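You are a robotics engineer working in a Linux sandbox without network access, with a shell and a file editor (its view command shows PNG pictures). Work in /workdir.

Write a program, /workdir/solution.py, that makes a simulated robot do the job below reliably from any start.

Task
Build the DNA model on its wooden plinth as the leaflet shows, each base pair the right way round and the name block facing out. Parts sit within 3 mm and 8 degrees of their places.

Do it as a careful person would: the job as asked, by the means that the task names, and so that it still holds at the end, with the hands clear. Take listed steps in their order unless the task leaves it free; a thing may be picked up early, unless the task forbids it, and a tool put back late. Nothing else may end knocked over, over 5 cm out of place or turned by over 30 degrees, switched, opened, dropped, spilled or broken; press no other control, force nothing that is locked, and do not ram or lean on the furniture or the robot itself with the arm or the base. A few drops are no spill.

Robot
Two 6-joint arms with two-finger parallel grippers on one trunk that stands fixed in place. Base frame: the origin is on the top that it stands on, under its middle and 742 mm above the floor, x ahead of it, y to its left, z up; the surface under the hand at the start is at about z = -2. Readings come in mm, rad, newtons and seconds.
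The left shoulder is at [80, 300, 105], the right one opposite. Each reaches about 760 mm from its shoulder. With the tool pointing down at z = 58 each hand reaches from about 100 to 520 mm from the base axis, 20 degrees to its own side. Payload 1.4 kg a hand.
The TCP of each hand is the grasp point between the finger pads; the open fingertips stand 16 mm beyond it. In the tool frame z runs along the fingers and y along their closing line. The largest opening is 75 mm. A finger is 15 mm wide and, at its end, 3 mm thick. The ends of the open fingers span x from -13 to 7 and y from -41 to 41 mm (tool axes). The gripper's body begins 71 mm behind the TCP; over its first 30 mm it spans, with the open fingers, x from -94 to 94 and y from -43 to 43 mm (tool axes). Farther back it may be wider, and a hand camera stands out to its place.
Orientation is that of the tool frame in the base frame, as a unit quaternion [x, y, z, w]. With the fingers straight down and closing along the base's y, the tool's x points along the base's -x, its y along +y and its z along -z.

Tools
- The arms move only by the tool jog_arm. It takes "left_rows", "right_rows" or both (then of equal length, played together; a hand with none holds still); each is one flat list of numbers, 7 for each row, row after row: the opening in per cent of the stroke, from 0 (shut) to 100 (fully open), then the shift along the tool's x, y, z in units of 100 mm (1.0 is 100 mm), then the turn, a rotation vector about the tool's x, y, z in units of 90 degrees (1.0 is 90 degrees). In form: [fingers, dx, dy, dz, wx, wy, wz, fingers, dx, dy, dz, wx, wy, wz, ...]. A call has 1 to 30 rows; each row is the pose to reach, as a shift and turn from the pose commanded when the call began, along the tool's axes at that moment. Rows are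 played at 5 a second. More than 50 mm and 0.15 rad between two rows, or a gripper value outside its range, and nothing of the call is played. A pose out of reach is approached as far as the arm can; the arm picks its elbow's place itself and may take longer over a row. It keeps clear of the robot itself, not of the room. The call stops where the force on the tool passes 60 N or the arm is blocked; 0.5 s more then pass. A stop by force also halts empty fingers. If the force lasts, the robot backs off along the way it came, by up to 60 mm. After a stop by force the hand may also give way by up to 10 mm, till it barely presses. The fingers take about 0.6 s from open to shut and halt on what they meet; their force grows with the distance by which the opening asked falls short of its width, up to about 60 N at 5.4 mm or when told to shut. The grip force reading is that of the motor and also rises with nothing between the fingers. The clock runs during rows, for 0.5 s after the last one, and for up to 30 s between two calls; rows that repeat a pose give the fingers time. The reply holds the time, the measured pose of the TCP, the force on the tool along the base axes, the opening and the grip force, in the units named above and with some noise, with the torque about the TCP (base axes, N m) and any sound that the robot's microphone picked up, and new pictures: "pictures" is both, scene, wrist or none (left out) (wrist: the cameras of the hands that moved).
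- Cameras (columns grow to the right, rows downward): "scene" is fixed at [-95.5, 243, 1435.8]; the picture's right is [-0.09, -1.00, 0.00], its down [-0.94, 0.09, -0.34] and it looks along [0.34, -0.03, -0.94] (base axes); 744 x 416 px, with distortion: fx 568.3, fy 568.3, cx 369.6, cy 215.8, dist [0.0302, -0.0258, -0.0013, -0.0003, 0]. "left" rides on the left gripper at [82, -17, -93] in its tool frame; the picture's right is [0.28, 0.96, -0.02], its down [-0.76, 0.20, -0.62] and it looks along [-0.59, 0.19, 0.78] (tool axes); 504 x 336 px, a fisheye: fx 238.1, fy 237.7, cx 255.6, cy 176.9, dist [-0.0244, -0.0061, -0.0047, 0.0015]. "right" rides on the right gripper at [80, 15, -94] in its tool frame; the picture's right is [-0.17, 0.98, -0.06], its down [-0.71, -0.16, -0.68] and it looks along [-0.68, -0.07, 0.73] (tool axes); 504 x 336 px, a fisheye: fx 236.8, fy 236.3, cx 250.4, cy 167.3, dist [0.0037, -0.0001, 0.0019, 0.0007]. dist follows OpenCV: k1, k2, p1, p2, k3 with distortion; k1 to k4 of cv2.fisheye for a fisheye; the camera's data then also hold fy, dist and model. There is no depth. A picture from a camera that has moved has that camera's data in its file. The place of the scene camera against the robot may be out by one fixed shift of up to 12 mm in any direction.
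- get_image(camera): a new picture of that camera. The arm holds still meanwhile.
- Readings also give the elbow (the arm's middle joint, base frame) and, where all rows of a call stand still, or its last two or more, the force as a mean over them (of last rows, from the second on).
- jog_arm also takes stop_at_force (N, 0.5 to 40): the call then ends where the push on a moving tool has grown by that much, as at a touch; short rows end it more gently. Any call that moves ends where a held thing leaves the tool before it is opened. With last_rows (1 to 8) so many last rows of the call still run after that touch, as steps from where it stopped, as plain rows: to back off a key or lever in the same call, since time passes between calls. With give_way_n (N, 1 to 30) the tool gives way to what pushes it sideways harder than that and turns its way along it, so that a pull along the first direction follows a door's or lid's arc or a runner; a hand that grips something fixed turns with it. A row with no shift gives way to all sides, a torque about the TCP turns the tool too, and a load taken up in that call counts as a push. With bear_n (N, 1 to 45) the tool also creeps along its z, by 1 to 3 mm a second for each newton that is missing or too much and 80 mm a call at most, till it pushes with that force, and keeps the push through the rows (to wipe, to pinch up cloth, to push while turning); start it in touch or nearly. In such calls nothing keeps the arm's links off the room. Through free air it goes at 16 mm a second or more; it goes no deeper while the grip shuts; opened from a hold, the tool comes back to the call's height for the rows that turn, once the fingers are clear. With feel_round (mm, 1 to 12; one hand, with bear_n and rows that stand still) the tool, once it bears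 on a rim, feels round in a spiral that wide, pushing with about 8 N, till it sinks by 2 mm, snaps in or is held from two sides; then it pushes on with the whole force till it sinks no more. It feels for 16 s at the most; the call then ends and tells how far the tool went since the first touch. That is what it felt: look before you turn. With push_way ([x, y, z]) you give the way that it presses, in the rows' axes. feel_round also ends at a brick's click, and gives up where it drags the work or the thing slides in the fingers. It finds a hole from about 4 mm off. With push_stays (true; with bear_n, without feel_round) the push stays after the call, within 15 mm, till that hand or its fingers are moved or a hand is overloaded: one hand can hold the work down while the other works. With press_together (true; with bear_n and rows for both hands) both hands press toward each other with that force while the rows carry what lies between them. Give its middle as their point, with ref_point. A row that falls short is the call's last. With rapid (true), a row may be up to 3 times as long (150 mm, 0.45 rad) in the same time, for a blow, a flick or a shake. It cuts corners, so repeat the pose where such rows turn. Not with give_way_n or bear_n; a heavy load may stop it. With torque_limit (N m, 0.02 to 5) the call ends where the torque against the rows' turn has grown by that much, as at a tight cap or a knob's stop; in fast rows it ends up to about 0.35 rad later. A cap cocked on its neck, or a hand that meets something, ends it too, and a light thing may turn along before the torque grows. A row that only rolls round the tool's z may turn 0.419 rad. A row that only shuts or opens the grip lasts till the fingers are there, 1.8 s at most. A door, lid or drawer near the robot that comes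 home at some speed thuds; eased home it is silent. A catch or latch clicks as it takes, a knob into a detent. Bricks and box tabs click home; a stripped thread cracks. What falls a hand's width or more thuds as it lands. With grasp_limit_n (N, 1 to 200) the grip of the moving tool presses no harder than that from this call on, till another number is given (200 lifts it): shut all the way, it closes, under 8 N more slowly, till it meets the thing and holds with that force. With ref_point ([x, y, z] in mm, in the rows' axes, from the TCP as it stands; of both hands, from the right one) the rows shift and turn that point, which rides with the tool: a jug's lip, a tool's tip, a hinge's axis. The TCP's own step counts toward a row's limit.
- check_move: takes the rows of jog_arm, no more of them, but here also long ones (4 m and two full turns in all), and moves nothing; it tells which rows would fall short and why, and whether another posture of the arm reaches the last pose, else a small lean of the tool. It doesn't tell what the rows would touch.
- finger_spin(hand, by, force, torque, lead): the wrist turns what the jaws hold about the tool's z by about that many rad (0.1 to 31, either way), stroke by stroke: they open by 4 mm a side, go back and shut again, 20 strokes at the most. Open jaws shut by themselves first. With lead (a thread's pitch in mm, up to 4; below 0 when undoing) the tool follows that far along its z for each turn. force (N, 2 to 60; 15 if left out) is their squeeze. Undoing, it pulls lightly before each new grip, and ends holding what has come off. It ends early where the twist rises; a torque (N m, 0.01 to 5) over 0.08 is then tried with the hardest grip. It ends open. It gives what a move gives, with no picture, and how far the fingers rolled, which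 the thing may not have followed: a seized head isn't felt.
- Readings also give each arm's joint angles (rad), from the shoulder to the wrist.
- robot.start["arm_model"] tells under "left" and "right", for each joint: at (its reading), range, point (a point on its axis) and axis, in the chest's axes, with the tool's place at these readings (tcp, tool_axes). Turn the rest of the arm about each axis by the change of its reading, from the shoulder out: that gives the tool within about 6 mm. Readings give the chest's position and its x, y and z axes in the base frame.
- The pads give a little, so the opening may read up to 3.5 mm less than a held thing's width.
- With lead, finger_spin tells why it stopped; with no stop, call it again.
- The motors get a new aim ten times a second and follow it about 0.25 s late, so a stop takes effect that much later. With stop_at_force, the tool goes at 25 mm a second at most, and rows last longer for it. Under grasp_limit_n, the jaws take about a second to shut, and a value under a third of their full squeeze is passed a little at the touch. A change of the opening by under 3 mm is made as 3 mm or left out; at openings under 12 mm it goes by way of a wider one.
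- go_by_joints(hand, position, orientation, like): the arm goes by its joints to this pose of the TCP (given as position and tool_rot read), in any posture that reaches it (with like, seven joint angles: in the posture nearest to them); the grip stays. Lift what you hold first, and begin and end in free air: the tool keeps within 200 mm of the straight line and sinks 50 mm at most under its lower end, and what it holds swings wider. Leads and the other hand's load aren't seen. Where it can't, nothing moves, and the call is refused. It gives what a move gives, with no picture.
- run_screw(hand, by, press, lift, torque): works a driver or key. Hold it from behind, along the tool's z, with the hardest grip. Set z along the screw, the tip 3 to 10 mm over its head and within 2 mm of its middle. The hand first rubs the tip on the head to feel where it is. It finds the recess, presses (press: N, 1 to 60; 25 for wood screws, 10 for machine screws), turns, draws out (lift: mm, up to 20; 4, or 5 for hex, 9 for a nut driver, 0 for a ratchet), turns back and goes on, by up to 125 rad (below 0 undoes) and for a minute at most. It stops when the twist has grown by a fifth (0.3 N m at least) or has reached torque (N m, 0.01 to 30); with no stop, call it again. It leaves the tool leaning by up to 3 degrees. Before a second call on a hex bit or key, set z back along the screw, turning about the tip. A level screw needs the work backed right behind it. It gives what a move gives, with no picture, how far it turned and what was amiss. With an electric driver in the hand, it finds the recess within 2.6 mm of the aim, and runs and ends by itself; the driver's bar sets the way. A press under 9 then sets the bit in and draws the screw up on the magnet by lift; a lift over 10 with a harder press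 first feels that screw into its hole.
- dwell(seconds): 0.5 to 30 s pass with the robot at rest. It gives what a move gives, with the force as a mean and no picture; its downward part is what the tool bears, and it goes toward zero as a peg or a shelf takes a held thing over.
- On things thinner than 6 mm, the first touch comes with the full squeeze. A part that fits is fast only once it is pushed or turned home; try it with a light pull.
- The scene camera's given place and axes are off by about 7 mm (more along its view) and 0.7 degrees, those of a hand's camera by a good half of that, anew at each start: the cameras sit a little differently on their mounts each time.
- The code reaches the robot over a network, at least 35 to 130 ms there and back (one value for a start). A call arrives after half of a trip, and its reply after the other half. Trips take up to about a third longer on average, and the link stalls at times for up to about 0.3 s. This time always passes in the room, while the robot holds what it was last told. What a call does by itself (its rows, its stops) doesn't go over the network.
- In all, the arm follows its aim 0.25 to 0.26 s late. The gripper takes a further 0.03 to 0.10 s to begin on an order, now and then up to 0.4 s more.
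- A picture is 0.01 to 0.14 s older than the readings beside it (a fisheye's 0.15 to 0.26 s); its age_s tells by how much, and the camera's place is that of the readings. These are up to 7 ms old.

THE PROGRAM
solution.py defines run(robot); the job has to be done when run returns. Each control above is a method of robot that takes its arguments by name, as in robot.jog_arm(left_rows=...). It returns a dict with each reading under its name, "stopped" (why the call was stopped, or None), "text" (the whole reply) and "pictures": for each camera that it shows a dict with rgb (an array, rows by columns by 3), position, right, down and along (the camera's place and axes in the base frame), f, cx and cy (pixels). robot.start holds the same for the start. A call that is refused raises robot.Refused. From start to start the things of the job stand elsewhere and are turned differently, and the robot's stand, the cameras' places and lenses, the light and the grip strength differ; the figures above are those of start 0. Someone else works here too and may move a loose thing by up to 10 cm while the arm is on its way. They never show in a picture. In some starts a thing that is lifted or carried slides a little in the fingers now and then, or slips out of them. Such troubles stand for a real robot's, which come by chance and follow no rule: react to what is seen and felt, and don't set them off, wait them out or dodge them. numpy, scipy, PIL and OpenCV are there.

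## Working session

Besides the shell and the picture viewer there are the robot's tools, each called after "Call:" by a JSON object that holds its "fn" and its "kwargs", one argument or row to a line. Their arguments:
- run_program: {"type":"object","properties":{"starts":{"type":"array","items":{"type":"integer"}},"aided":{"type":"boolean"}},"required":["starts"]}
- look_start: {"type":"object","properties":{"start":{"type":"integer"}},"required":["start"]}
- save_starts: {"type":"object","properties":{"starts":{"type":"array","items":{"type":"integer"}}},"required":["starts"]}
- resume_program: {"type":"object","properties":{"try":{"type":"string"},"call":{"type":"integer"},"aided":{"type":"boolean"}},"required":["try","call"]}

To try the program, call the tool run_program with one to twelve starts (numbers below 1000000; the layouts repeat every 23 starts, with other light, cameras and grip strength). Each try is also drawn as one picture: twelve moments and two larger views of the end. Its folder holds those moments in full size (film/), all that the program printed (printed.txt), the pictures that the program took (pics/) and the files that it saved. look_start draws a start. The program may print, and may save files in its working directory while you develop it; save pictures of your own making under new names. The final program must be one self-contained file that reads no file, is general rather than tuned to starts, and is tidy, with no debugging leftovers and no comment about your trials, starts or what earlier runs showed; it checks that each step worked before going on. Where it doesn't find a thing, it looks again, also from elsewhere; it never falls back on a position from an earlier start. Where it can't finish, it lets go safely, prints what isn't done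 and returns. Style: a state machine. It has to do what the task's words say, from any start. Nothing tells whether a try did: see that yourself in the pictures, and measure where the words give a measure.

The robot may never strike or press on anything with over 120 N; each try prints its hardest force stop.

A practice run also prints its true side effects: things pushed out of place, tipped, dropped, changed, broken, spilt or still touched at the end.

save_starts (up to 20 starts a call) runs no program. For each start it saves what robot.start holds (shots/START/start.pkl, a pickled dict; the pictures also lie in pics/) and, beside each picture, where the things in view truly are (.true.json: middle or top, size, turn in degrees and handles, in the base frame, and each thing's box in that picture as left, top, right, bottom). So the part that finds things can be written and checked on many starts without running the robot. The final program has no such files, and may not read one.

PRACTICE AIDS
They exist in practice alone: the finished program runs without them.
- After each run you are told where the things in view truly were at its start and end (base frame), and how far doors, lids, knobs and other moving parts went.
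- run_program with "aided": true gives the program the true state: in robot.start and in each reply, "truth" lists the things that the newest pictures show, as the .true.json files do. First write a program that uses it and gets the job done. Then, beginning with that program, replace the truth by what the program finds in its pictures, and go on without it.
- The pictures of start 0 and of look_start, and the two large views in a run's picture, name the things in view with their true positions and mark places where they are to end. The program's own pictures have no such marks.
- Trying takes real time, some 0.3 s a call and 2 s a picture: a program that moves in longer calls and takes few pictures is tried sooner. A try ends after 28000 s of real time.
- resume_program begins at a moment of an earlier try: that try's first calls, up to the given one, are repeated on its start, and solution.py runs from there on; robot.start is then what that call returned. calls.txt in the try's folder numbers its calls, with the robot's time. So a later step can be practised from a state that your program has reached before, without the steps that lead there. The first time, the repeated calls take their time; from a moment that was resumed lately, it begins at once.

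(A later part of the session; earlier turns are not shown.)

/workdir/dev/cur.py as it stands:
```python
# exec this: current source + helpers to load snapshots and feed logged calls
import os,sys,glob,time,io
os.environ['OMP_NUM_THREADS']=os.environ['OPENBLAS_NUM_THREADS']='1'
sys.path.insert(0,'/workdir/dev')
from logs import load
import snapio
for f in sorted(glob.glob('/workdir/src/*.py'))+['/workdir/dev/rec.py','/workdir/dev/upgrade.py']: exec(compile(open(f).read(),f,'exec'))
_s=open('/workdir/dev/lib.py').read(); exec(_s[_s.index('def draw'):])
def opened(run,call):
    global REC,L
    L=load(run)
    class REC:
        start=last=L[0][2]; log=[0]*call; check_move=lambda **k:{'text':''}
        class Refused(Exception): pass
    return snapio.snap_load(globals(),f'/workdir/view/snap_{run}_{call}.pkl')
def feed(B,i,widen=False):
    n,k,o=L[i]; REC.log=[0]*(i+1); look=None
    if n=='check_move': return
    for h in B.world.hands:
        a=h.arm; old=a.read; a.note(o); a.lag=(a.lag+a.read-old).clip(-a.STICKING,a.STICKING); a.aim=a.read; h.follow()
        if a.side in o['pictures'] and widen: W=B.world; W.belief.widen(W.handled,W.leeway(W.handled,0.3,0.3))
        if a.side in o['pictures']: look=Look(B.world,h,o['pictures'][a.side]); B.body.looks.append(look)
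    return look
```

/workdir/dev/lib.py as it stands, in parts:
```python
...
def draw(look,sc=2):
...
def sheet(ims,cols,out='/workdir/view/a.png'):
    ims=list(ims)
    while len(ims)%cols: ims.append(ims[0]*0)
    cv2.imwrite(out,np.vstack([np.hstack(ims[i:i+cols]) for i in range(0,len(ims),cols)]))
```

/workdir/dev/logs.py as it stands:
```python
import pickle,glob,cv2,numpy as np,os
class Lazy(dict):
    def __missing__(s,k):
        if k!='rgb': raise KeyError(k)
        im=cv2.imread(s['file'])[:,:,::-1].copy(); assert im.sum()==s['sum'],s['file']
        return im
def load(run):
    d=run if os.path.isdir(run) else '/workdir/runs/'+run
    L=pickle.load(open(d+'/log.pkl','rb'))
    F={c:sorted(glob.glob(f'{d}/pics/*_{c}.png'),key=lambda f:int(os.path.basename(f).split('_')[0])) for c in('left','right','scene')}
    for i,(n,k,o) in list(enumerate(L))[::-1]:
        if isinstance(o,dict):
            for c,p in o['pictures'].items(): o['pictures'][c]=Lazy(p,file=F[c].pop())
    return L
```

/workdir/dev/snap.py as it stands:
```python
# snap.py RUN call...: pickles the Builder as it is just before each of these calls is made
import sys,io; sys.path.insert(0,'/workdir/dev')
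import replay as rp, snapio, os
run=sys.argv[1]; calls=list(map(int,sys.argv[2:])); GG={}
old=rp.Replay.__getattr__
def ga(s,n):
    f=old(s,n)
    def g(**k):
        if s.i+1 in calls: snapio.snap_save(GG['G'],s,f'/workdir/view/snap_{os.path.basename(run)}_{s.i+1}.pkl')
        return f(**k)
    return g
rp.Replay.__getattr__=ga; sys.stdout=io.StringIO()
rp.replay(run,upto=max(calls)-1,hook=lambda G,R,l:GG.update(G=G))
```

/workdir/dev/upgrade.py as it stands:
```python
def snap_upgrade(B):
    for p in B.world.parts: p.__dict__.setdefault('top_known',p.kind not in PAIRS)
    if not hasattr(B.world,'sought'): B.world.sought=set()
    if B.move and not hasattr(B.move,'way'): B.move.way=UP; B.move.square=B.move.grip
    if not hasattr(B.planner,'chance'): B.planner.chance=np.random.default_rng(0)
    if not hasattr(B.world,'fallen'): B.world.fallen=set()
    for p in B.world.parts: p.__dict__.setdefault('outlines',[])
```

```bash
cd /workdir && sed -n 1,62p runs/035_start134/trace.txt | sed 's/  */ /g' | cut -c1-130; grep -n -B8 -A12 "cap is not" runs/035_start136/trace.txt | sed 's/  */ /g' | cut -c1-130
```

```text
 [7] block guess [ 255. -142. -7.15] 0.00 7.50 
 [7] block guess [ 241.5 -146.5 -7.15] 0.00 1.15 
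 [7] block guess [ 81. -692.5 -7.15] 0.00 0.51 
 [7] block guess [ 247.5 -160. -7.15] 0.00 -1.43 
 [7] block guess [ 30. 191. -7.15] 0.00 -0.75 
 [9] lettering 1.00 0.01 0.01 1.00 [ 16.3 154.83 144.35] 
 [11] lettering -1.00 1.08 0.27 1.00 [-57.3 -96.16 128.1 ] 
 [11] direct cost 3.90 ideal 0.63 
[11] t=37 MOVE left name block [ 255. -143. -8.] -> name block w 16.7 lean 0
 [15] approach [ 3.44 -2.09 33.67] F [ 0.8 -2.7 0.2] q 0.85/100 0.83/244
 [16] approach [-0.89 -0.33 -0.96] F [-0.2 0.8 0.2] q 0.89/95 0.76/141
 [21] slid name block 0.42 0.76 [-7.08 -0.19 5.95] [ 0.29 -4.25 -0.14] 
 [21] align [-7.03 -1.42 14.07] [ 0. -4.27 -0.15] F [-0.3 0.2 0.7] q 0.76/88 0.95/562
 [22] align [-6.24 -0.16 10.9 ] [1.48 1.39 0.15] F [-1.1 1.9 3.1] q 0.65/87 0.93/555
 [23] align [-5.98 0.13 10.84] [0.39 1.88 0.18] F [-0.5 1.3 2.9] q 0.62/56 0.91/544
 [24] align [-5.92 0.03 10.55] [0.24 1.66 0.39] F [1.5 0.7 5.7] q 0.54/58 0.91/544
Setback: the name block does not come to hang over its seat
 [25] slid name block 0.53 0.81 [ 5.5 0.02 -1.06] [0.31 2.73 0.32] 
 [25] refuge [120. 80.] 0.00 0.00 
 [27] slid name block 0.64 0.77 [ 1.35 0.22 -4.99] [-0.57 1.39 -0.59] 
 [34] lettering -1.00 1.47 0.42 1.00 [ -31.28 -151.97 84.17] 
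 [34] direct cost 3.05 ideal 1.02 
[34] t=90 MOVE left name block [119. 79. -7.] -> name block w 16.7 lean -5
 [39] approach [-2.56 -0.32 33.48] F [-0.1 0.1 -0.9] q 0.87/88 -!
 [40] approach [ 0.75 0.77 -0.85] F [ 0. -0.1 0.9] q 0.86/118 -!
 [46] align [-0.5 -0.84 9.15] [-0.03 0.19 0.4 ] F [ 0.2 0.1 -0.5] q 0.88/77 0.88/561
 [47] align [-0.72 -0.52 7.89] [-0.09 -0.06 -0.11] F [ 0.9 1.1 -0.4] q 0.87/100 0.87/595
 [48] align [-0.91 -0.75 6.38] [0.07 0.25 0.07] F [-0.9 -0.5 -2. ] q 0.84/103 0.87/591
 [49] align [-0.6 -0.9 6.73] [-0.08 0.22 -0.13] F [-0.7 -0.2 -0.8] q 0.85/105 0.85/599
 [51] insert -3.00 [-0.24 0.09 2.1 ] [-0.44 0.04 -0.04] F [-0.6 0.6 5.2] q 0.55/55 0.82/603
 [53] slid name block 0.56 0.75 [-1.49 0.23 4.73] [-0.29 6.12 -0.49] 
 [53] insert -3.00 [-0.9 0.48 7.57] [-0.23 5.82 -0.43] F [-0.5 1.6 6.9] q 0.75/37 0.81/593
 [55] insert 2.51 [1.26 1.74 8.88] [ 0.67 -0.25 -0.41] F [-3.1 1.7 6.3] q 0.59/74 0.96/599
 [57] align [0.18 1.24 9.68] [ 0.56 -0.74 0.19] F [ 1.2 -0.2 -0.1] q 0.59/88 0.95/597
 [58] align [-0.06 1.29 8.32] [-0.05 -0.3 0.14] F [ 0.1 0.8 -0.6] q 0.76/79 0.94/587
 [59] align [0.25 1.19 8.34] [ 0.39 -0.16 -0.08] F [0.9 0.4 0.6] q 0.72/94 0.92/595
 [60] align [0.29 1.24 8.02] [ 0.29 -0.34 -0.12] F [-0.6 0.7 4.1] q 0.71/94 0.92/599
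 [62] insert 0.28 [0.28 1.58 7.17] [ 0.6 0.1 -0.22] F [-0.8 -0.1 7.3] q 0.71/94 0.92/599
 [64] insert 0.58 [0.41 1.37 7.04] [ 0.44 -0.3 -0.45] F [ 0.3 0.6 11.2] q 0.71/77 0.91/592
 [66] insert 0.43 [0.54 1.37 6.81] [ 0.33 -0.19 -0.12] F [-1.9 1.6 11. ] q 0.61/78 0.90/590
 [67] slid name block 0.66 0.81 [ 0.19 -0.73 -2.79] [-0.86 -2.35 0.42] 
 [68] align [-0.48 0.29 9.61] [ 0.02 -0.11 -0.22] F [ 0.7 0.1 -0.6] q 0.92/77 0.87/566
 [70] insert -2.56 [0.37 0.31 4.77] [ 0.72 -0.08 -0.46] F [-2.1 2.7 10.4] q 0.51/63 0.82/582
 [72] insert -2.30 [0.4 0.49 4.59] [ 0.45 -0.02 -0.1 ] F [-1.4 1.6 7.1] q 0.55/48 0.83/619
 [74] insert -2.09 [0.37 0.47 4.84] [ 0.42 0.04 -0.08] F [-0.9 2. 6.5] q 0.65/60 0.82/625
 [76] align [-0.27 -0.49 9.93] [-0.23 -0.03 0.28] F [-0.1 0.4 0.3] q 0.86/78 0.87/576
 [78] slid name block 0.65 0.92 [-0.2 0.49 0.79] [ 1.19 0.89 -0.07] 
 [78] insert -2.41 [0.43 1.09 5.48] [ 1.89 0.84 -0.4 ] F [-1. 2.9 11.1] q 0.92/76 0.81/588
 [79] slid name block 0.65 0.92 [ 0.85 -0.01 -0.74] [-0.02 -1.82 -0.08] 
 [80] insert -3.00 [1.38 1.16 3.58] [-0.04 -0.58 -0.64] F [-2.1 1.2 6.6] q 0.71/83 0.83/581
 [82] slid name block 0.52 0.89 [-0.13 0.06 1.98] [0.01 1.75 0.04] 
 [82] insert -3.00 [1.26 1.08 5.43] [ 0.42 1.4 -0.31] F [-1.9 1. 9.9] q 0.89/70 0.82/578
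Setback: name block does not go home
 [84] slid name block 0.65 0.81 [-1.43 -0.84 -3.32] [-0.75 -0.65 0.11] 
 [84] refuge [120. 80.] 0.00 0.00 
 [92] lettering -1.00 0.32 0.08 1.00 [146.02 -84.54 102.13] 
 [92] direct cost 5.80 ideal 3.87 
[92] t=225 MOVE left name block [120. 80. -7.] -> name block w 16.7 lean 15
 [94] approach [ 2.05 -0.03 32.96] F [-0.3 -1. 0.2] q 0.68/85 -!
 [95] slid name block 0.73 0.83 [ 1.27 -0.87 -0.33] [-0.04 -0.01 0.18] 
 [95] approach [-0.48 0.58 -0.25] F [-0.5 -1.4 0.8] q 0.83/134 -!
 [101] align [-0.77 -1.06 8.54] [-0.48 0.22 -0.04] F [-0.2 -0.7 -0.3] q 0.74/73 0.93/601
174- [289] insert 7.30 [-0.71 0.4 7.91] [-0.11 -0.12 0.06] F [ 1.8 -0.6 1.4] q 0.52/167 0.88/134
175- [290] insert 0.91 [-0.75 0.11 0.84] [-0.12 -0. 0.06] F [ 0.4 -1. 0.8] q 0.52/167 0.88/134
176- [291] insert -3.00 [ 0.67 0.04 -0.24] [ 0.04 -0.51 0.08] F [-0.1 0.2 1.7] q 0.38/120! 0.77/92
177- [293] released [ 0.11 -0.09 0.08] [ 0.06 -0.58 0.07] [ 0.16 -0.46] F [-0.8 0.7 -0.6] q 0.83/188 0.87/117
178- [293] relay cost 2.28 direct inf ideal 0.41 
179-[293] t=650 MOVE right cap [ 265. -204. -6.] -> [240. -20.] w 30.9 lean 0
180- [297] ADD cap [ 195. -158. -6.] 0.01 
181- [297] LOSE cap [ 265. -204. -6.] 34 
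182:Setback: the cap is not where it was
183- [299] relay cost 2.71 direct inf ideal 0.41 
184-[299] t=663 MOVE right cap [ 194. -158. -6.] -> [260. -20.] w 30.9 lean 0
185- [301] approach [ 1.18 -1.65 34.49] F [ 0.5 -0.4 0.8] q 1.00/71 0.70/80
186- [302] approach [-0.05 0.92 0.03] F [-0.9 -0.9 -0.3] q 0.79/77 0.84/55
187- [308] slot 70.00 0.98 
188- [315] direct cost 2.01 ideal 0.41 
189-[315] t=701 MOVE left cap [260. -20. -6.] -> cap w 30.9 lean -20
190- [319] approach [ 1.16 -0.93 39.14] F [ 0.6 -0.2 0.5] q 1.00/75 0.00/0!
191- [320] approach [0.23 0.48 0.02] F [ 0.6 -0.1 0.6] q 0.96/79 -!
192- [325] align [-0.97 0.08 6.28] [ 0.38 1.96 -0.03] F [-0.4 -0.3 -0.1] q 0.83/48 0.86/98
193- [326] align [ 1.28 -0.58 2.29] [0.21 0.62 0. ] F [-1.3 -0.3 -2.8] q 0.69/45 0.88/90
194- [327] align [-0.4 -0.39 6.2 ] [0.33 1.8 0.11] F [-1.6 0.9 -2.6] q 0.85/46 0.84/101
```

```bash
cd /workdir && python dev/snap.py runs/035_start134 19 20 21 45 46 2>&1 | tail -2; cat > /tmp/r.py <<'E'
exec(open('dev/cur.py').read())
os.environ['CROP']='1'; ims=[]
for c0,calls,keep in ((20,range(20,26),(20,21,24,25)),(45,range(45,61),(49,51,53,60))):
    B=BUILDER=opened('035_start134',c0)
    for i in calls:
        look=feed(B,i,True)
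        if look and i in keep: ims.append(draw(look,2.2)[130:500,60:420])
sheet(ims,4)
E
python /tmp/r.py
```

```text
  [23] slid name block 0.62 0.74 [ 0.22  0.31 -0.88] [-0.02  0.28  0.12] 
  [25] slid name block 0.76 0.84 [-1.15 -0.44  4.07] [ 1.08 -1.3  -0.03] 
  [53] slid name block 0.55 0.86 [-0.86  0.26  5.29] [-0.39  5.66 -0.36] 
  [56] slid name block 0.64 0.84 [5.67 0.12 0.13] [-0.04  5.13 -0.88] 
```

View /workdir/view/a.png

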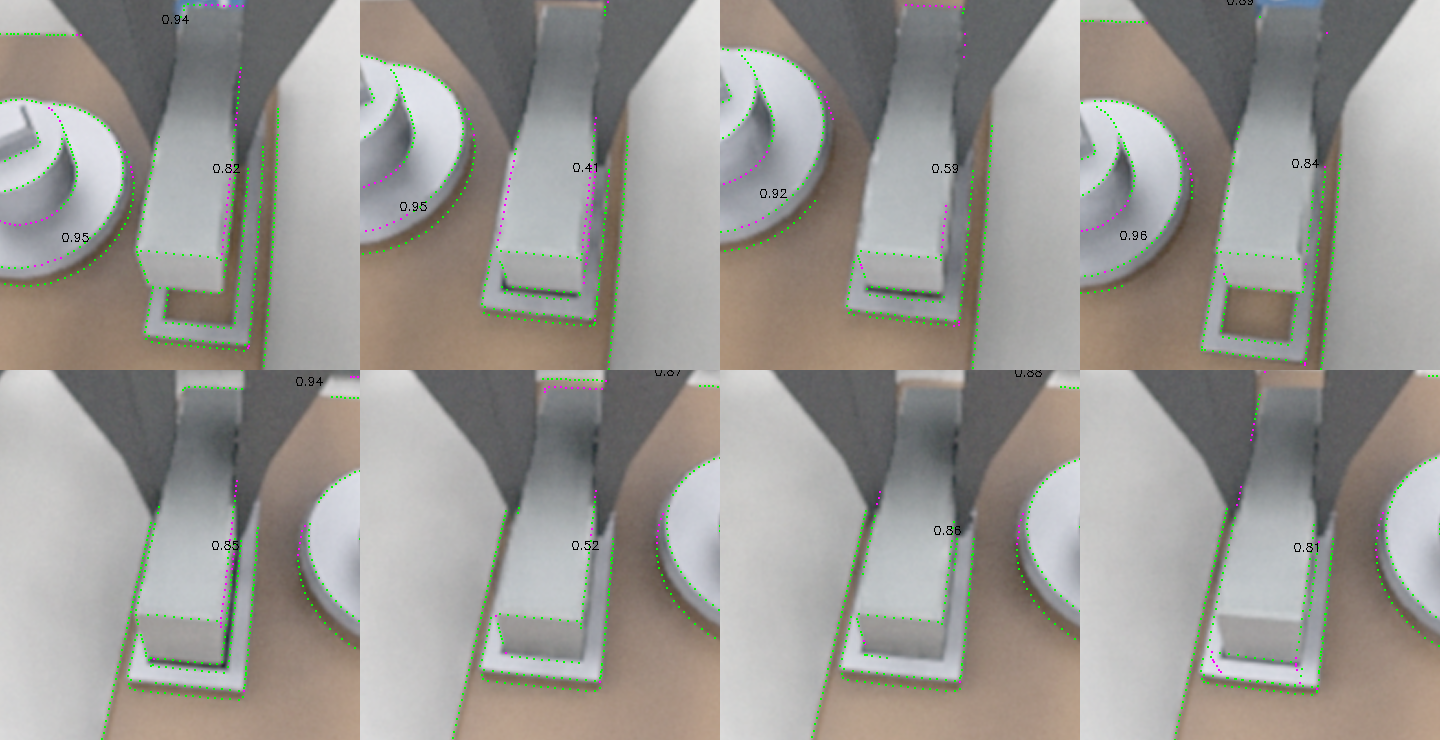

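```bash
cd /workdir && wc -l src/* && cat dev/final.py
```

```text
   113 src/a_geometry.py
   154 src/b_solids.py
   118 src/c_kit.py
   240 src/d_view.py
    74 src/f_kinematics.py
   110 src/g_arm.py
   342 src/h_world.py
   349 src/i_look.py
   154 src/j_leaflet.py
   166 src/k_room.py
   302 src/l_plan.py
   207 src/m_skills.py
   516 src/n_machine.py
  2845 total
# builds the final solution.py from src without the debugging lines, and lints it
import glob,ast,re,collections
s=''.join(open(f).read() for f in sorted(glob.glob('/workdir/src/*.py')))
s='\n'.join(l for l in s.split('\n') if 'DEBUG' not in l).rstrip('\n')+'\n'
for a,b in (('self.outline = outline =','outline ='),('self.matched = ','matched = '),('self.matched @','matched @')):
    assert s.count(a)==1,a
    s=s.replace(a,b)
t=ast.parse(s); compile(s,'solution.py','exec')
open('/workdir/solution.py','w').write(s); open('/tmp/last_solution.py','w').write(s)
words=collections.Counter(re.findall(r'[A-Za-z_]\w*',s))
loads={n.attr for n in ast.walk(t) if isinstance(n,ast.Attribute) and isinstance(n.ctx,ast.Load)}|{n.id for n in ast.walk(t) if isinstance(n,ast.Name) and isinstance(n.ctx,ast.Load)}
for n in ast.walk(t):
    if isinstance(n,(ast.FunctionDef,ast.ClassDef)) and n.name not in loads and n.name not in('__init__',): print('unused def',n.name)
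    if isinstance(n,ast.Attribute) and isinstance(n.ctx,ast.Store) and n.attr not in loads: print('unused attr',n.attr,n.lineno)
    if isinstance(n,ast.alias) and (n.asname or n.name) not in loads: print('unused import',n.name)
    if isinstance(n,ast.FunctionDef):
        used={m.id for m in ast.walk(n) if isinstance(m,ast.Name) and isinstance(m.ctx,ast.Load)}
        for v in {m.id for m in ast.walk(n) if isinstance(m,ast.Name) and isinstance(m.ctx,ast.Store)}|{a.arg for a in n.args.args}:
            if v not in used and v not in('_','self'): print('unused local',n.name,v)
for n in t.body:
    if isinstance(n,ast.Assign):
        for m in ast.walk(n):
            if isinstance(m,ast.Name) and isinstance(m.ctx,ast.Store) and m.id not in loads: print('unused global',m.id)
import builtins
known=set(dir(builtins))|{n.id for n in ast.walk(t) if isinstance(n,ast.Name) and isinstance(n.ctx,ast.Store)}|{n.name for n in ast.walk(t) if isinstance(n,(ast.FunctionDef,ast.ClassDef,ast.ExceptHandler))}|{n.asname or n.name for n in ast.walk(t) if isinstance(n,ast.alias)}|{n.arg for n in ast.walk(t) if isinstance(n,ast.arg)}
print('undefined',{n.id for n in ast.walk(t) if isinstance(n,ast.Name)}-known)
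L=s.split('\n'); print(len(L),'lines; long:',[i+1 for i,l in enumerate(L) if len(l)>120],'trailing:',[i+1 for i,l in enumerate(L) if l!=l.rstrip()],'blank3:', s.count('\n\n\n\n'))
```

```bash
cd /workdir && cat src/n_machine.py
```

```text
# ---------------------------------------------------------------------------
# The state machine
# ---------------------------------------------------------------------------


class Builder:
    """Each state is a method that does one thing, checks it and returns the next state."""

    MOST_SETBACKS, MOST_SEARCHES, MOST_MOVES = 10, 14, 90
    # The first views of the table: each hand's bearing, radius, height and lean.
    SWEEP = ((35, 300, 200, 16), (-35, 300, 200, 16), (-50, 170, 160, 4), (0, 170, 160, 4), (50, 170, 160, 4))
    # The forces, in N, that are tried on the cap one after the other.
    PRESSES = (26, 35, 45, 53, 53)

    def __init__(self, robot):
        # A fit without a solution, or an empty choice of postures, counts as a setback too.
        self.troubles = (Setback, robot.Refused, ValueError, cv2.error)
        self.body = Body(robot)
        self.world = self.body.world
        self.planner = Planner(self.world)
        self.steps = leaflet_steps(STRAND)
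        self.move, self.no_block_at, self.model_in_doubt = None, [], False
        self.setbacks = self.searches = self.moves = self.presses = 0

    def run(self):
        state = self.survey
        while state:
            try:
                state = state()
            except self.troubles as trouble:
                print("Setback:", trouble)
                DEBUG(traceback.format_exc()) if not isinstance(trouble, Setback) else 0
                self.setbacks += 1
                state = self.recover if self.setbacks <= self.MOST_SETBACKS + 4 else self.finish

    # -- Finding things ------------------------------------------------------

    def survey(self):
        """Both hands look over the table from high up, and from other bearings while the leaflet does not show."""
        body, world = self.body, self.world
        for hand in body.hands:
            hand.arm.get_in_step()
        for width in (1.0, 0.6, 0.3):
            for bearing, *view in self.SWEEP:
                ways = {hand: hand.arm.paced([hand.overview(width * bearing, *view)], 38) for hand in body.hands}
                body.perform({hand: [(posture, FULL_GAP) for posture in ways[hand]] for hand in ways}, look=True)
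            *world.leaflet, score = find_leaflet(world, body.looks)
            if score > 0.14:
                break
        for look in body.looks:
            world.curiosity *= 1 - 0.7 * body.view_merits(look.hand, look.camera()[None], self.cells(), UP, 330)[0]
        self.look_for_block(body.looks)
        return self.choose

    def cells(self):
        return np.c_[self.world.cells, np.full(len(self.world.cells), self.world.floor)]

    def look_for_block(self, looks):
        world = self.world
        if BLOCK in world.fallen:
            looks, guesses = looks[-1:], fallen_block_guesses(world, looks[-1])
        else:
            guesses = [guess for guess in block_guesses(world, looks, 6)
                       if all(np.linalg.norm(guess[0][:2, 3] - place) > 8 for place in self.no_block_at)]
        place = find_block(world, looks, guesses)
        if place is not None:
            block = world.add(BLOCK, place, astray=BLOCK in world.fallen)
            doubt = spread(3, 3) if BLOCK in world.fallen else spread((2.5, 2.5, 0.1), (0.1, 0.1, 3))
            world.belief.forget(block, doubt)

    def missing(self):
        """The kinds of which fewer loose parts are known than the open steps need."""
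        wanted = [PLINTH] + [step.kind for step in self.steps if not step.part]
        return [kind for kind in KINDS if len(self.world.loose(kind)) < wanted.count(kind)]

    def search(self):
        """One more look at the table, where a missing part is most likely."""
        self.searches += 1
        self.world.curiosity *= 1 - 0.7 * self.body.view(self.cells(), UP, self.world.curiosity, 330)
        if BLOCK in self.missing():
            self.look_for_block(self.body.looks[-1 - min(self.searches, 3):])
        return self.choose

    def find_front(self):
        """Finds the name on the block, and takes the block's pose so that it stands upright on the -y side."""
        body, world = self.body, self.world
        block = world.handled = world.loose(BLOCK)[0]
        for _ in range(3):
            # Its long edges fit wherever it is along its length.
            world.belief.loosen(block, spread((6, 0, 0), 0))
            normals = np.outer((-1, 1), block.pose()[:3, 1])
            body.view(world.middle_of(block) + 8 * normals, normals, np.array([1, not block.turn_known]), 190)
            side, way = lettering(body.looks[-1], block) if body.sees(block) else (0, None)
            if way is not None:
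                back_to_front = (way != 0) == (side > 0)
                # A blank side will do, unless the other one seemed blank too.
                block.turn_known = way != 0 or not (back_to_front and block.turn_known)
                if back_to_front:
                    block.put(block.parent, block.local @ turn(z=np.pi), spread((1, 1, 0.1), (0.1, 0.1, 1)))
                if way < 0:
                    world.turn_over(block, turn(y=np.pi))
            if way or block not in world.parts:
                break
        if not block.turn_known:
            self.no_block_at.append(block.pose()[:2, 3])
            self.give_up_on(block)
        return self.choose

    def study(self):
        """A closer look at a part of which it is not yet sure how it lies."""
        part = self.world.handled
        part.studies += 1
        self.body.view_anew(part)
        self.confirm(part)
        return self.choose

    def confirm(self, part):
        """Makes sure that a part is where it is believed to be, if need be by looking from elsewhere."""
        for _ in range(2):
            if part in self.world.parts and not self.body.sees(part):
                self.body.view_anew(part)
        if not self.body.sees(part):
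            self.give_up_on(part)

    def lose(self, part):
        self.searches = 0
        if part in self.world.parts:
            self.world.lose(part)

    def give_up_on(self, part):
        self.lose(part)
        raise Setback("the %s is not where it was" % part.kind.name)

    # -- Deciding ------------------------------------------------------------

    def choose(self):
        """Decides on the next move toward the first open step of the leaflet."""
        world, planner, self.move = self.world, self.planner, None
        step = next((step for step in self.steps if not step.part), None)
        if self.setbacks > self.MOST_SETBACKS or self.moves > self.MOST_MOVES:
            return self.finish
        if step is None or self.model_in_doubt:
            return self.inspect
        parts, world.sought = world.loose(step.kind), set(self.missing())
        needed_now = not (parts and world.plinth)
        if world.sought and self.searches < (self.MOST_SEARCHES if needed_now else 3):
            return self.search
        if needed_now:
            print("The %s was not found." % (step.kind if world.plinth else PLINTH).name)
            return self.finish
        if step.kind is BLOCK and not parts[0].turn_known:
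            return self.find_front
        if step.kind is CAP and not parts[0].top_known:
            world.handled = parts[0]
            return self.study
        for part in filter(world.is_astray, world.parts):
            world.handled = part
            if not part.studies:
                return self.study
            self.move = planner.rescue(part)
            if self.move:
                return self.approach
        parts = [part for part in parts if not world.is_astray(part)]
        if not parts:
            raise Setback("no hand can get at the fallen %s" % step.kind.name)
        seated = [part for part in parts if part.parent is world.plinth]
        if step.snug and any(part.turn_known for part in seated):
            return self.bring_thumb
        hemmed = planner.hemmed_in()
        urgent = seated or [part for part in parts if part in hemmed]
        self.move = planner.supply(step, urgent) if urgent else None
        if step.under and step.under.under:
            for part in hemmed:
                self.move = self.move or (planner.clear_away(part) if part.relays < 2 else None)
        self.move = self.move or planner.supply(step, parts)
        for part in parts:
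            self.move = self.move or planner.rescue(part)
        if not self.move:
            raise Setback("no hand can bring %s to its place" % step.name)
        world.handled = self.move.part
        return self.approach if world.handled.top_known or world.handled.studies > 3 else self.study

    # -- Taking a part -------------------------------------------------------

    def approach(self):
        """Brings the open jaws down around the part, by sight."""
        body, move = self.body, self.move
        hand, part = move.hand, move.part
        body.make_way_for(hand)
        self.moves += 1
        hover, low = hand.reach(np.array([shift(*PICK_HOVER * move.way) @ part.pose(), part.pose()]), move.grip)[0]
        if not body.set_out(hand, hover, move.width + JAW_PLAY, look=True, onward=[low]):
            hand.troubles.append(hand.bound_for)
            return self.choose
        for tolerance in (0.0, 2.0, 2.2, 2.5, 3.2):
            if not body.sees(part):
                self.give_up_on(part)
            off = (hand.jaws.pose() @ inverse(move.grip) - part.pose())[:3, 3]
            DEBUG("approach", off)
            short = off @ move.way
            if np.linalg.norm(off - short * move.way) < 1.4 * tolerance and abs(short) < tolerance:
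                return self.grasp
            way = [shift(*share * short * move.way) @ part.pose() for share in (0.8, 0.1, 0.0)]
            body.glide(hand, way, move.grip, 6, look=True)
        raise Setback("the jaws do not get around the %s" % part.kind.name)

    def holds(self):
        return abs(self.move.hand.arm.gap + 1 - self.move.width) < 3.5

    def grasp(self):
        """Shuts the jaws, checks the width between them and lifts."""
        move = self.move
        hand, part = move.hand, move.part
        tips = shift(z=14)
        miss = to_twist(inverse(hand.jaws.pose() @ tips) @ part.pose() @ move.grip @ tips)
        self.body.set_jaws(hand, 0.0)
        if not self.holds():
            if part.parent is self.world.table:
                # It may lie otherwise than it seemed.
                self.lose(part)
            raise Setback("the jaws did not shut on the %s" % part.kind.name)
        # The pads centre the part and square it with themselves.
        in_jaws = tips @ from_twist(miss * (1, 0, 1, 0, 1, 0)) @ inverse(move.squared @ tips)
        part.put(hand.jaws, in_jaws @ turn(z=move.twin_turn), spread(0.7, 0.7))
        rescued = move.step is None and move.spot is None
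        self.body.rise(hand, PICK_HOVER, move.way, look=rescued)
        if rescued:
            return self.seek_refuge
        return self.carry if part.turn_known else self.find_slot

    def seek_refuge(self):
        """Picks a spot in the open for the held part, to start afresh with it from there."""
        move = self.move
        self.check_load()
        move.step, move.spot, move.way = None, self.planner.refuge(move.hand, move.part), UP
        if move.part.kind is BLOCK:
            # Its name may not have shown where it lay.
            move.part.turn_known = False
        return self.carry

    def find_slot(self):
        """Shows the cap's underside to the other hand's camera, to learn how its slot lies."""
        hand, cap = self.move.hand, self.move.part
        for _ in range(4):
            self.body.present(hand, cap)
            yaw, match = slot_in(self.body.looks[-1], cap)
            DEBUG("slot", yaw / DEG, match)
            self.body.make_way_for(hand)
            if match > 0.6:
                cap.put(hand.jaws, cap.local @ turn(z=yaw), spread(0.7, 0.7))
                self.move.spot, cap.turn_known = self.move.spot @ turn(z=yaw), True
                return self.carry
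        cap.top_known = False
        raise Setback("the slot in the cap does not show")

    # -- Putting it in its place ---------------------------------------------

    def goal(self):
        step = self.move.step
        return seat_of(self.world, step) @ shift(z=step.snug * self.world.size) if step else self.move.spot

    def entry(self):
        return self.move.step.entry * self.world.size

    def offset(self):
        """The twist from the goal to the part."""
        off = to_twist(inverse(self.goal()) @ self.move.part.pose())
        off[5] = wrap(off[5], self.move.part.kind.fit_symmetry)
        return off

    def check_load(self):
        if not self.holds():
            raise Setback("the %s has slipped out of the fingers" % self.move.part.kind.name)

    def model(self):
        return [self.world.plinth] + [step.part for step in self.steps if step.part]

    def sees_seat(self):
        return any(map(self.body.sees, self.model()[-2:]))

    def steer(self, offsets, step, look=False, touching=False):
        """Takes the held part through poses relative to its goal."""
        if touching:
            self.world.jolt(1.0)
        self.body.glide(self.move.hand, [self.goal() @ T for T in offsets], inverse(self.move.part.local),
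                        step, look, touching)

    def carry(self):
        """Takes the part over its goal, and checks that both are as expected."""
        body, move = self.body, self.move
        height = self.entry() + SEAT_HOVER if move.step else PICK_HOVER
        for higher in (0, 10, 20):
            posture, lean = move.hand.reach(shift(z=height + higher) @ self.goal(), inverse(move.part.local))
            if lean == np.inf:
                raise Setback("the %s cannot be put down with this grip" % move.part.kind.name)
            body.travel(move.hand, posture, look=True)
            self.check_load()
            if np.linalg.norm((move.part.pose() - self.goal())[:2, 3]) > 12:
                continue
            if not move.step:
                return self.set_down
            if not self.sees_seat():
                self.world.belief.loosen(self.world.plinth, NUDGED)
            elif body.sees(move.part):
                return self.align
        self.model_in_doubt = not self.sees_seat()
        raise Setback("the %s and its place do not show as they should" % move.part.kind.name)

    def set_down(self):
        """Stands the part on the table, to be taken again."""
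        body, world, move = self.body, self.world, self.move
        hand, part = move.hand, move.part
        if Room(world, hand).clearance(carried(move.spot[None], part.shape.beads(8) * world.size), 5)[0] < 5:
            raise Setback("the spot for the %s is no longer free" % part.kind.name)
        body.glide(hand, [shift(z=z) @ move.spot for z in (6, 2, -1.5)], inverse(part.local), 5)
        if is_flat(inverse(world.table.pose()) @ move.spot):
            part.relays += 1
            part.put(world.table, shift(*part.pose()[:2, 3]) @ turn(z=yaw_of(part.pose())),
                     spread((1, 1, 0.1), (0.1, 0.1, 1.5)))
            self.let_go()
        else:
            # It settles as it will, and has to be found anew.
            body.set_jaws(hand, move.width + JAW_PLAY)
            self.lose(part)
            body.rise(hand, 2 * PICK_HOVER, unit(0.2 * UP - hand.jaws.pose()[:3, 2]), look=True)
        return self.choose

    def align(self):
        """Centres the part just above its seat, by sight."""
        tolerance = 0.5 if self.move.part.kind is BLOCK else 0.9
        for gap in (3.5, 2.5, 2.0, 2.0):
            self.steer([shift(z=self.entry() + gap)], 4, look=True)
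            self.check_load()
            off = self.offset()
            DEBUG("align", off)
            miss = np.abs(off[[0, 1, 5]] / (1, 1, 1.2 * DEG)).max() if self.body.sees(self.move.part) else np.inf
            if miss < tolerance:
                break
        if miss > 5:
            raise Setback("the %s does not come to hang over its seat" % self.move.part.kind.name)
        return self.insert

    def insert(self):
        """Lowers the part with a light push, and eases it about where it catches."""
        move = self.move
        # Every further attempt comes down a little differently.
        miss = from_twist(self.body.chance.normal(0, spread((0.4, 0.4, 0), (0, 0, 1))) * min(move.attempts, 2))
        move.attempts += 1
        if move.part.kind is CAP:
            # The cap's shadow on its seat would pass for a slide in the fingers.
            self.world.handled = None
        self.steer([miss @ shift(z=self.entry() + 1), miss @ shift(z=self.entry() - 4)], 1.5)
        catches = 0
        for _ in range(8):
            height = self.offset()[2]
            aim = max(height - 7, -3.0)
            self.steer([shift(z=aim)], 2, look=aim < -2, touching=True)
            DEBUG("insert", aim, self.offset())
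            if self.offset()[2] < 1.3 and aim < -2:
                return self.release
            if self.offset()[2] > height - 2:
                catches += 1
                if catches > 2:
                    break
                angles = np.arange(10) * np.pi / 4
                circle = [shift(1.8 * catches * np.cos(a), 1.8 * catches * np.sin(a), aim + 2)
                          @ turn(z=1.5 * catches * DEG * np.sin(1.5 * a)) for a in angles]
                self.steer(circle + [shift(z=aim + 2)], 4, look=True, touching=True)
        if move.step.snug or self.offset()[2] < 0.62 * self.entry():
            # What has entered its seat may drop home; a snug part may have bound, and would lift its seat.
            return self.release
        self.steer([shift(z=self.entry() + 8)], 3, look=True, touching=True)
        if move.attempts >= 4:
            raise Setback("%s does not go home" % move.step.name)
        return self.align

    def let_go(self):
        self.body.set_jaws(self.move.hand, self.move.width + JAW_PLAY)
        self.body.rise(self.move.hand, PICK_HOVER - 6, look=True)
        self.confirm(self.move.part)

    def sits(self):
        off = self.offset()
        return np.abs(off[:3]).max() < 2.0 and np.linalg.norm(off[3:]) < 5 * DEG

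    def release(self):
        """Lets go, and checks from above that the part sits in its place."""
        step, part, plinth = self.move.step, self.move.part, self.world.plinth
        part.put(plinth, inverse(plinth.pose()) @ self.goal(),
                 spread((0.7, 0.7, 0.5 + step.snug / 4), (0.4, 0.4, 1.2)))
        self.let_go()
        DEBUG("released", self.offset(), part.local[:2, 3])
        if step.snug:
            return self.bring_thumb
        if not self.sits():
            self.body.view_anew(part)
            DEBUG("released", self.offset(), "second look")
        if not self.sits():
            raise Setback("%s does not sit right" % step.name)
        return self.tick_off

    def bring_thumb(self):
        """Brings a level hand over the cap, to press it as a thumb would: that cannot buckle the helix."""
        cap = next(cap for cap in self.world.loose(CAP) if cap.parent is self.world.plinth)
        move = self.move = self.planner.thumb(self.steps[-1], cap, max(self.PRESSES))
        self.body.make_way_for(move.hand)
        self.body.travel(move.hand, move.hand.reach(self.world.top_of(cap, PICK_HOVER), move.grip)[0], 0.0, look=True)
        return self.press

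    def press(self):
        """Presses the cap, harder each time, and sees from the side how far it has gone."""
        body, world, move = self.body, self.world, self.move
        hand, cap = move.hand, move.part
        force = self.PRESSES[min(self.presses, len(self.PRESSES) - 1)] - 4
        body.glide(hand, [world.top_of(cap, 8)], move.grip, 5, look=True)
        body.glide(hand, [world.top_of(cap)], move.grip, 2)
        body.push(hand, (1, 2, 3, 4))
        off = (hand.jaws.pose() @ inverse(move.grip) - world.top_of(cap))[:3, 3]
        DEBUG("thumb on", off, hand.arm.force)
        bears = np.abs(off[:2]).max() < 4 and off[2] > -7
        body.push(hand, np.r_[np.linspace(2, force, 13), force, np.linspace(force, -4, 13)] if bears else (-2, -4))
        world.belief.loosen(cap, spread((0.3, 0.3, 3), 0.3))
        body.glide(hand, [world.top_of(cap, 20)], move.grip, 6, look=True)
        height = to_twist(inverse(seat_of(world, move.step)) @ cap.pose())[2]
        DEBUG("insert", height)
        self.presses += bears
        last = self.presses >= len(self.PRESSES)
        if not body.sees(cap):
            self.confirm(cap)
            raise Setback("the cap's gap does not show")
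        if not bears:
            raise Setback("the finger does not come to lie on the cap")
        if height < (2.6 if last else 1.3):
            return self.tick_off
        if height > move.step.snug + 1.5 and self.presses > 1:
            cap.turn_known, self.presses = False, 0
            raise Setback("the cap's slot does not take the peg")
        return self.finish if last else self.press

    def tick_off(self):
        self.move.step.part, self.move.part.built_in = self.move.part, True
        self.setbacks = self.searches = 0
        return self.choose

    # -- Setbacks and the end ------------------------------------------------

    def recover(self):
        """Gets the hand into free air; what it still holds is stood on the table to start afresh."""
        move, world = self.move, self.world
        if move is None:
            return self.search if world.leaflet else self.survey
        hand, part = move.hand, move.part
        hand.troubles.append(hand.bound_for)
        if world.load_of(hand) and self.holds():
            self.body.rise(hand, 20, move.way, look=True)
            return self.seek_refuge
        if world.load_of(hand):
            if move.step and np.linalg.norm(self.offset()[:2]) < 4:
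                # It slipped out right over its seat, and may have fallen into it.
                return self.release
            self.lose(part)
        self.move = None
        self.body.set_jaws(hand, move.width + JAW_PLAY)
        self.body.rise(hand, PICK_HOVER, move.way, look=True)
        return self.choose

    def inspect(self):
        """Looks at the model from two sides. Steps whose parts have come off it are open again."""
        body, world = self.body, self.world
        world.jolt(3.0 if self.model_in_doubt else 0.5)
        evidence = dict.fromkeys(self.model(), 0.0)
        around = about(2, np.arange(0, 360, 30) * DEG) @ unit(np.array([2, 0, 1]))
        points = np.repeat([world.top_of(part)[:3, 3] for part in evidence], len(around), axis=0)
        weights = np.ones(len(points))
        for _ in range(2):
            weights *= 1 - body.view(points, np.resize(around, points.shape), weights, 280)
            for part in evidence:
                evidence[part] += body.looks[-1].evidence(part)
        DEBUG("inspect", np.round(list(evidence.values())).astype(int).tolist())
        self.model_in_doubt = max(evidence.values()) <= 0
        if self.model_in_doubt:
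            raise Setback("the plinth is not where it was")
        for step in [step for step in reversed(self.steps) if step.part]:
            # The black cap does not show against a dark room, but it can only have gone with its seat.
            if evidence[step.part] > -10 or step.snug and evidence[step.under.part] > -10:
                break
            world.lose(step.part)
            step.part, self.presses = None, 0
        return self.finish if self.steps[-1].part else self.choose

    def faults(self):
        """What is not as the leaflet shows it."""
        for step in self.steps:
            if not step.part:
                yield "%s is not in" % step.name
                continue
            off = to_twist(inverse(sized(step.place, self.world.size)) @ step.part.local)
            mm, degrees = np.linalg.norm(off[:3]), np.linalg.norm(off[3:]) / DEG
            DEBUG("final", step.name, off) if mm > 1.5 or degrees > 3 else 0
            if mm > 3 or degrees > 8:
                yield "%s sits %.1f mm and %.0f degrees off" % (step.name, mm, degrees)

    def finish(self):
        """Puts down what is still held, takes the hands clear and tells what is not done."""
        try:
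            for hand in filter(self.world.load_of, self.body.hands):
                self.body.put_down_here(hand)
            self.body.make_way_for(None)
        except self.troubles as trouble:
            print("The hands stay where they are:", trouble)
        faults = list(self.faults())
        print("Not done: %s." % "; ".join(faults) if faults else "The model is built.")


def run(robot):
    Builder(robot).run()
```

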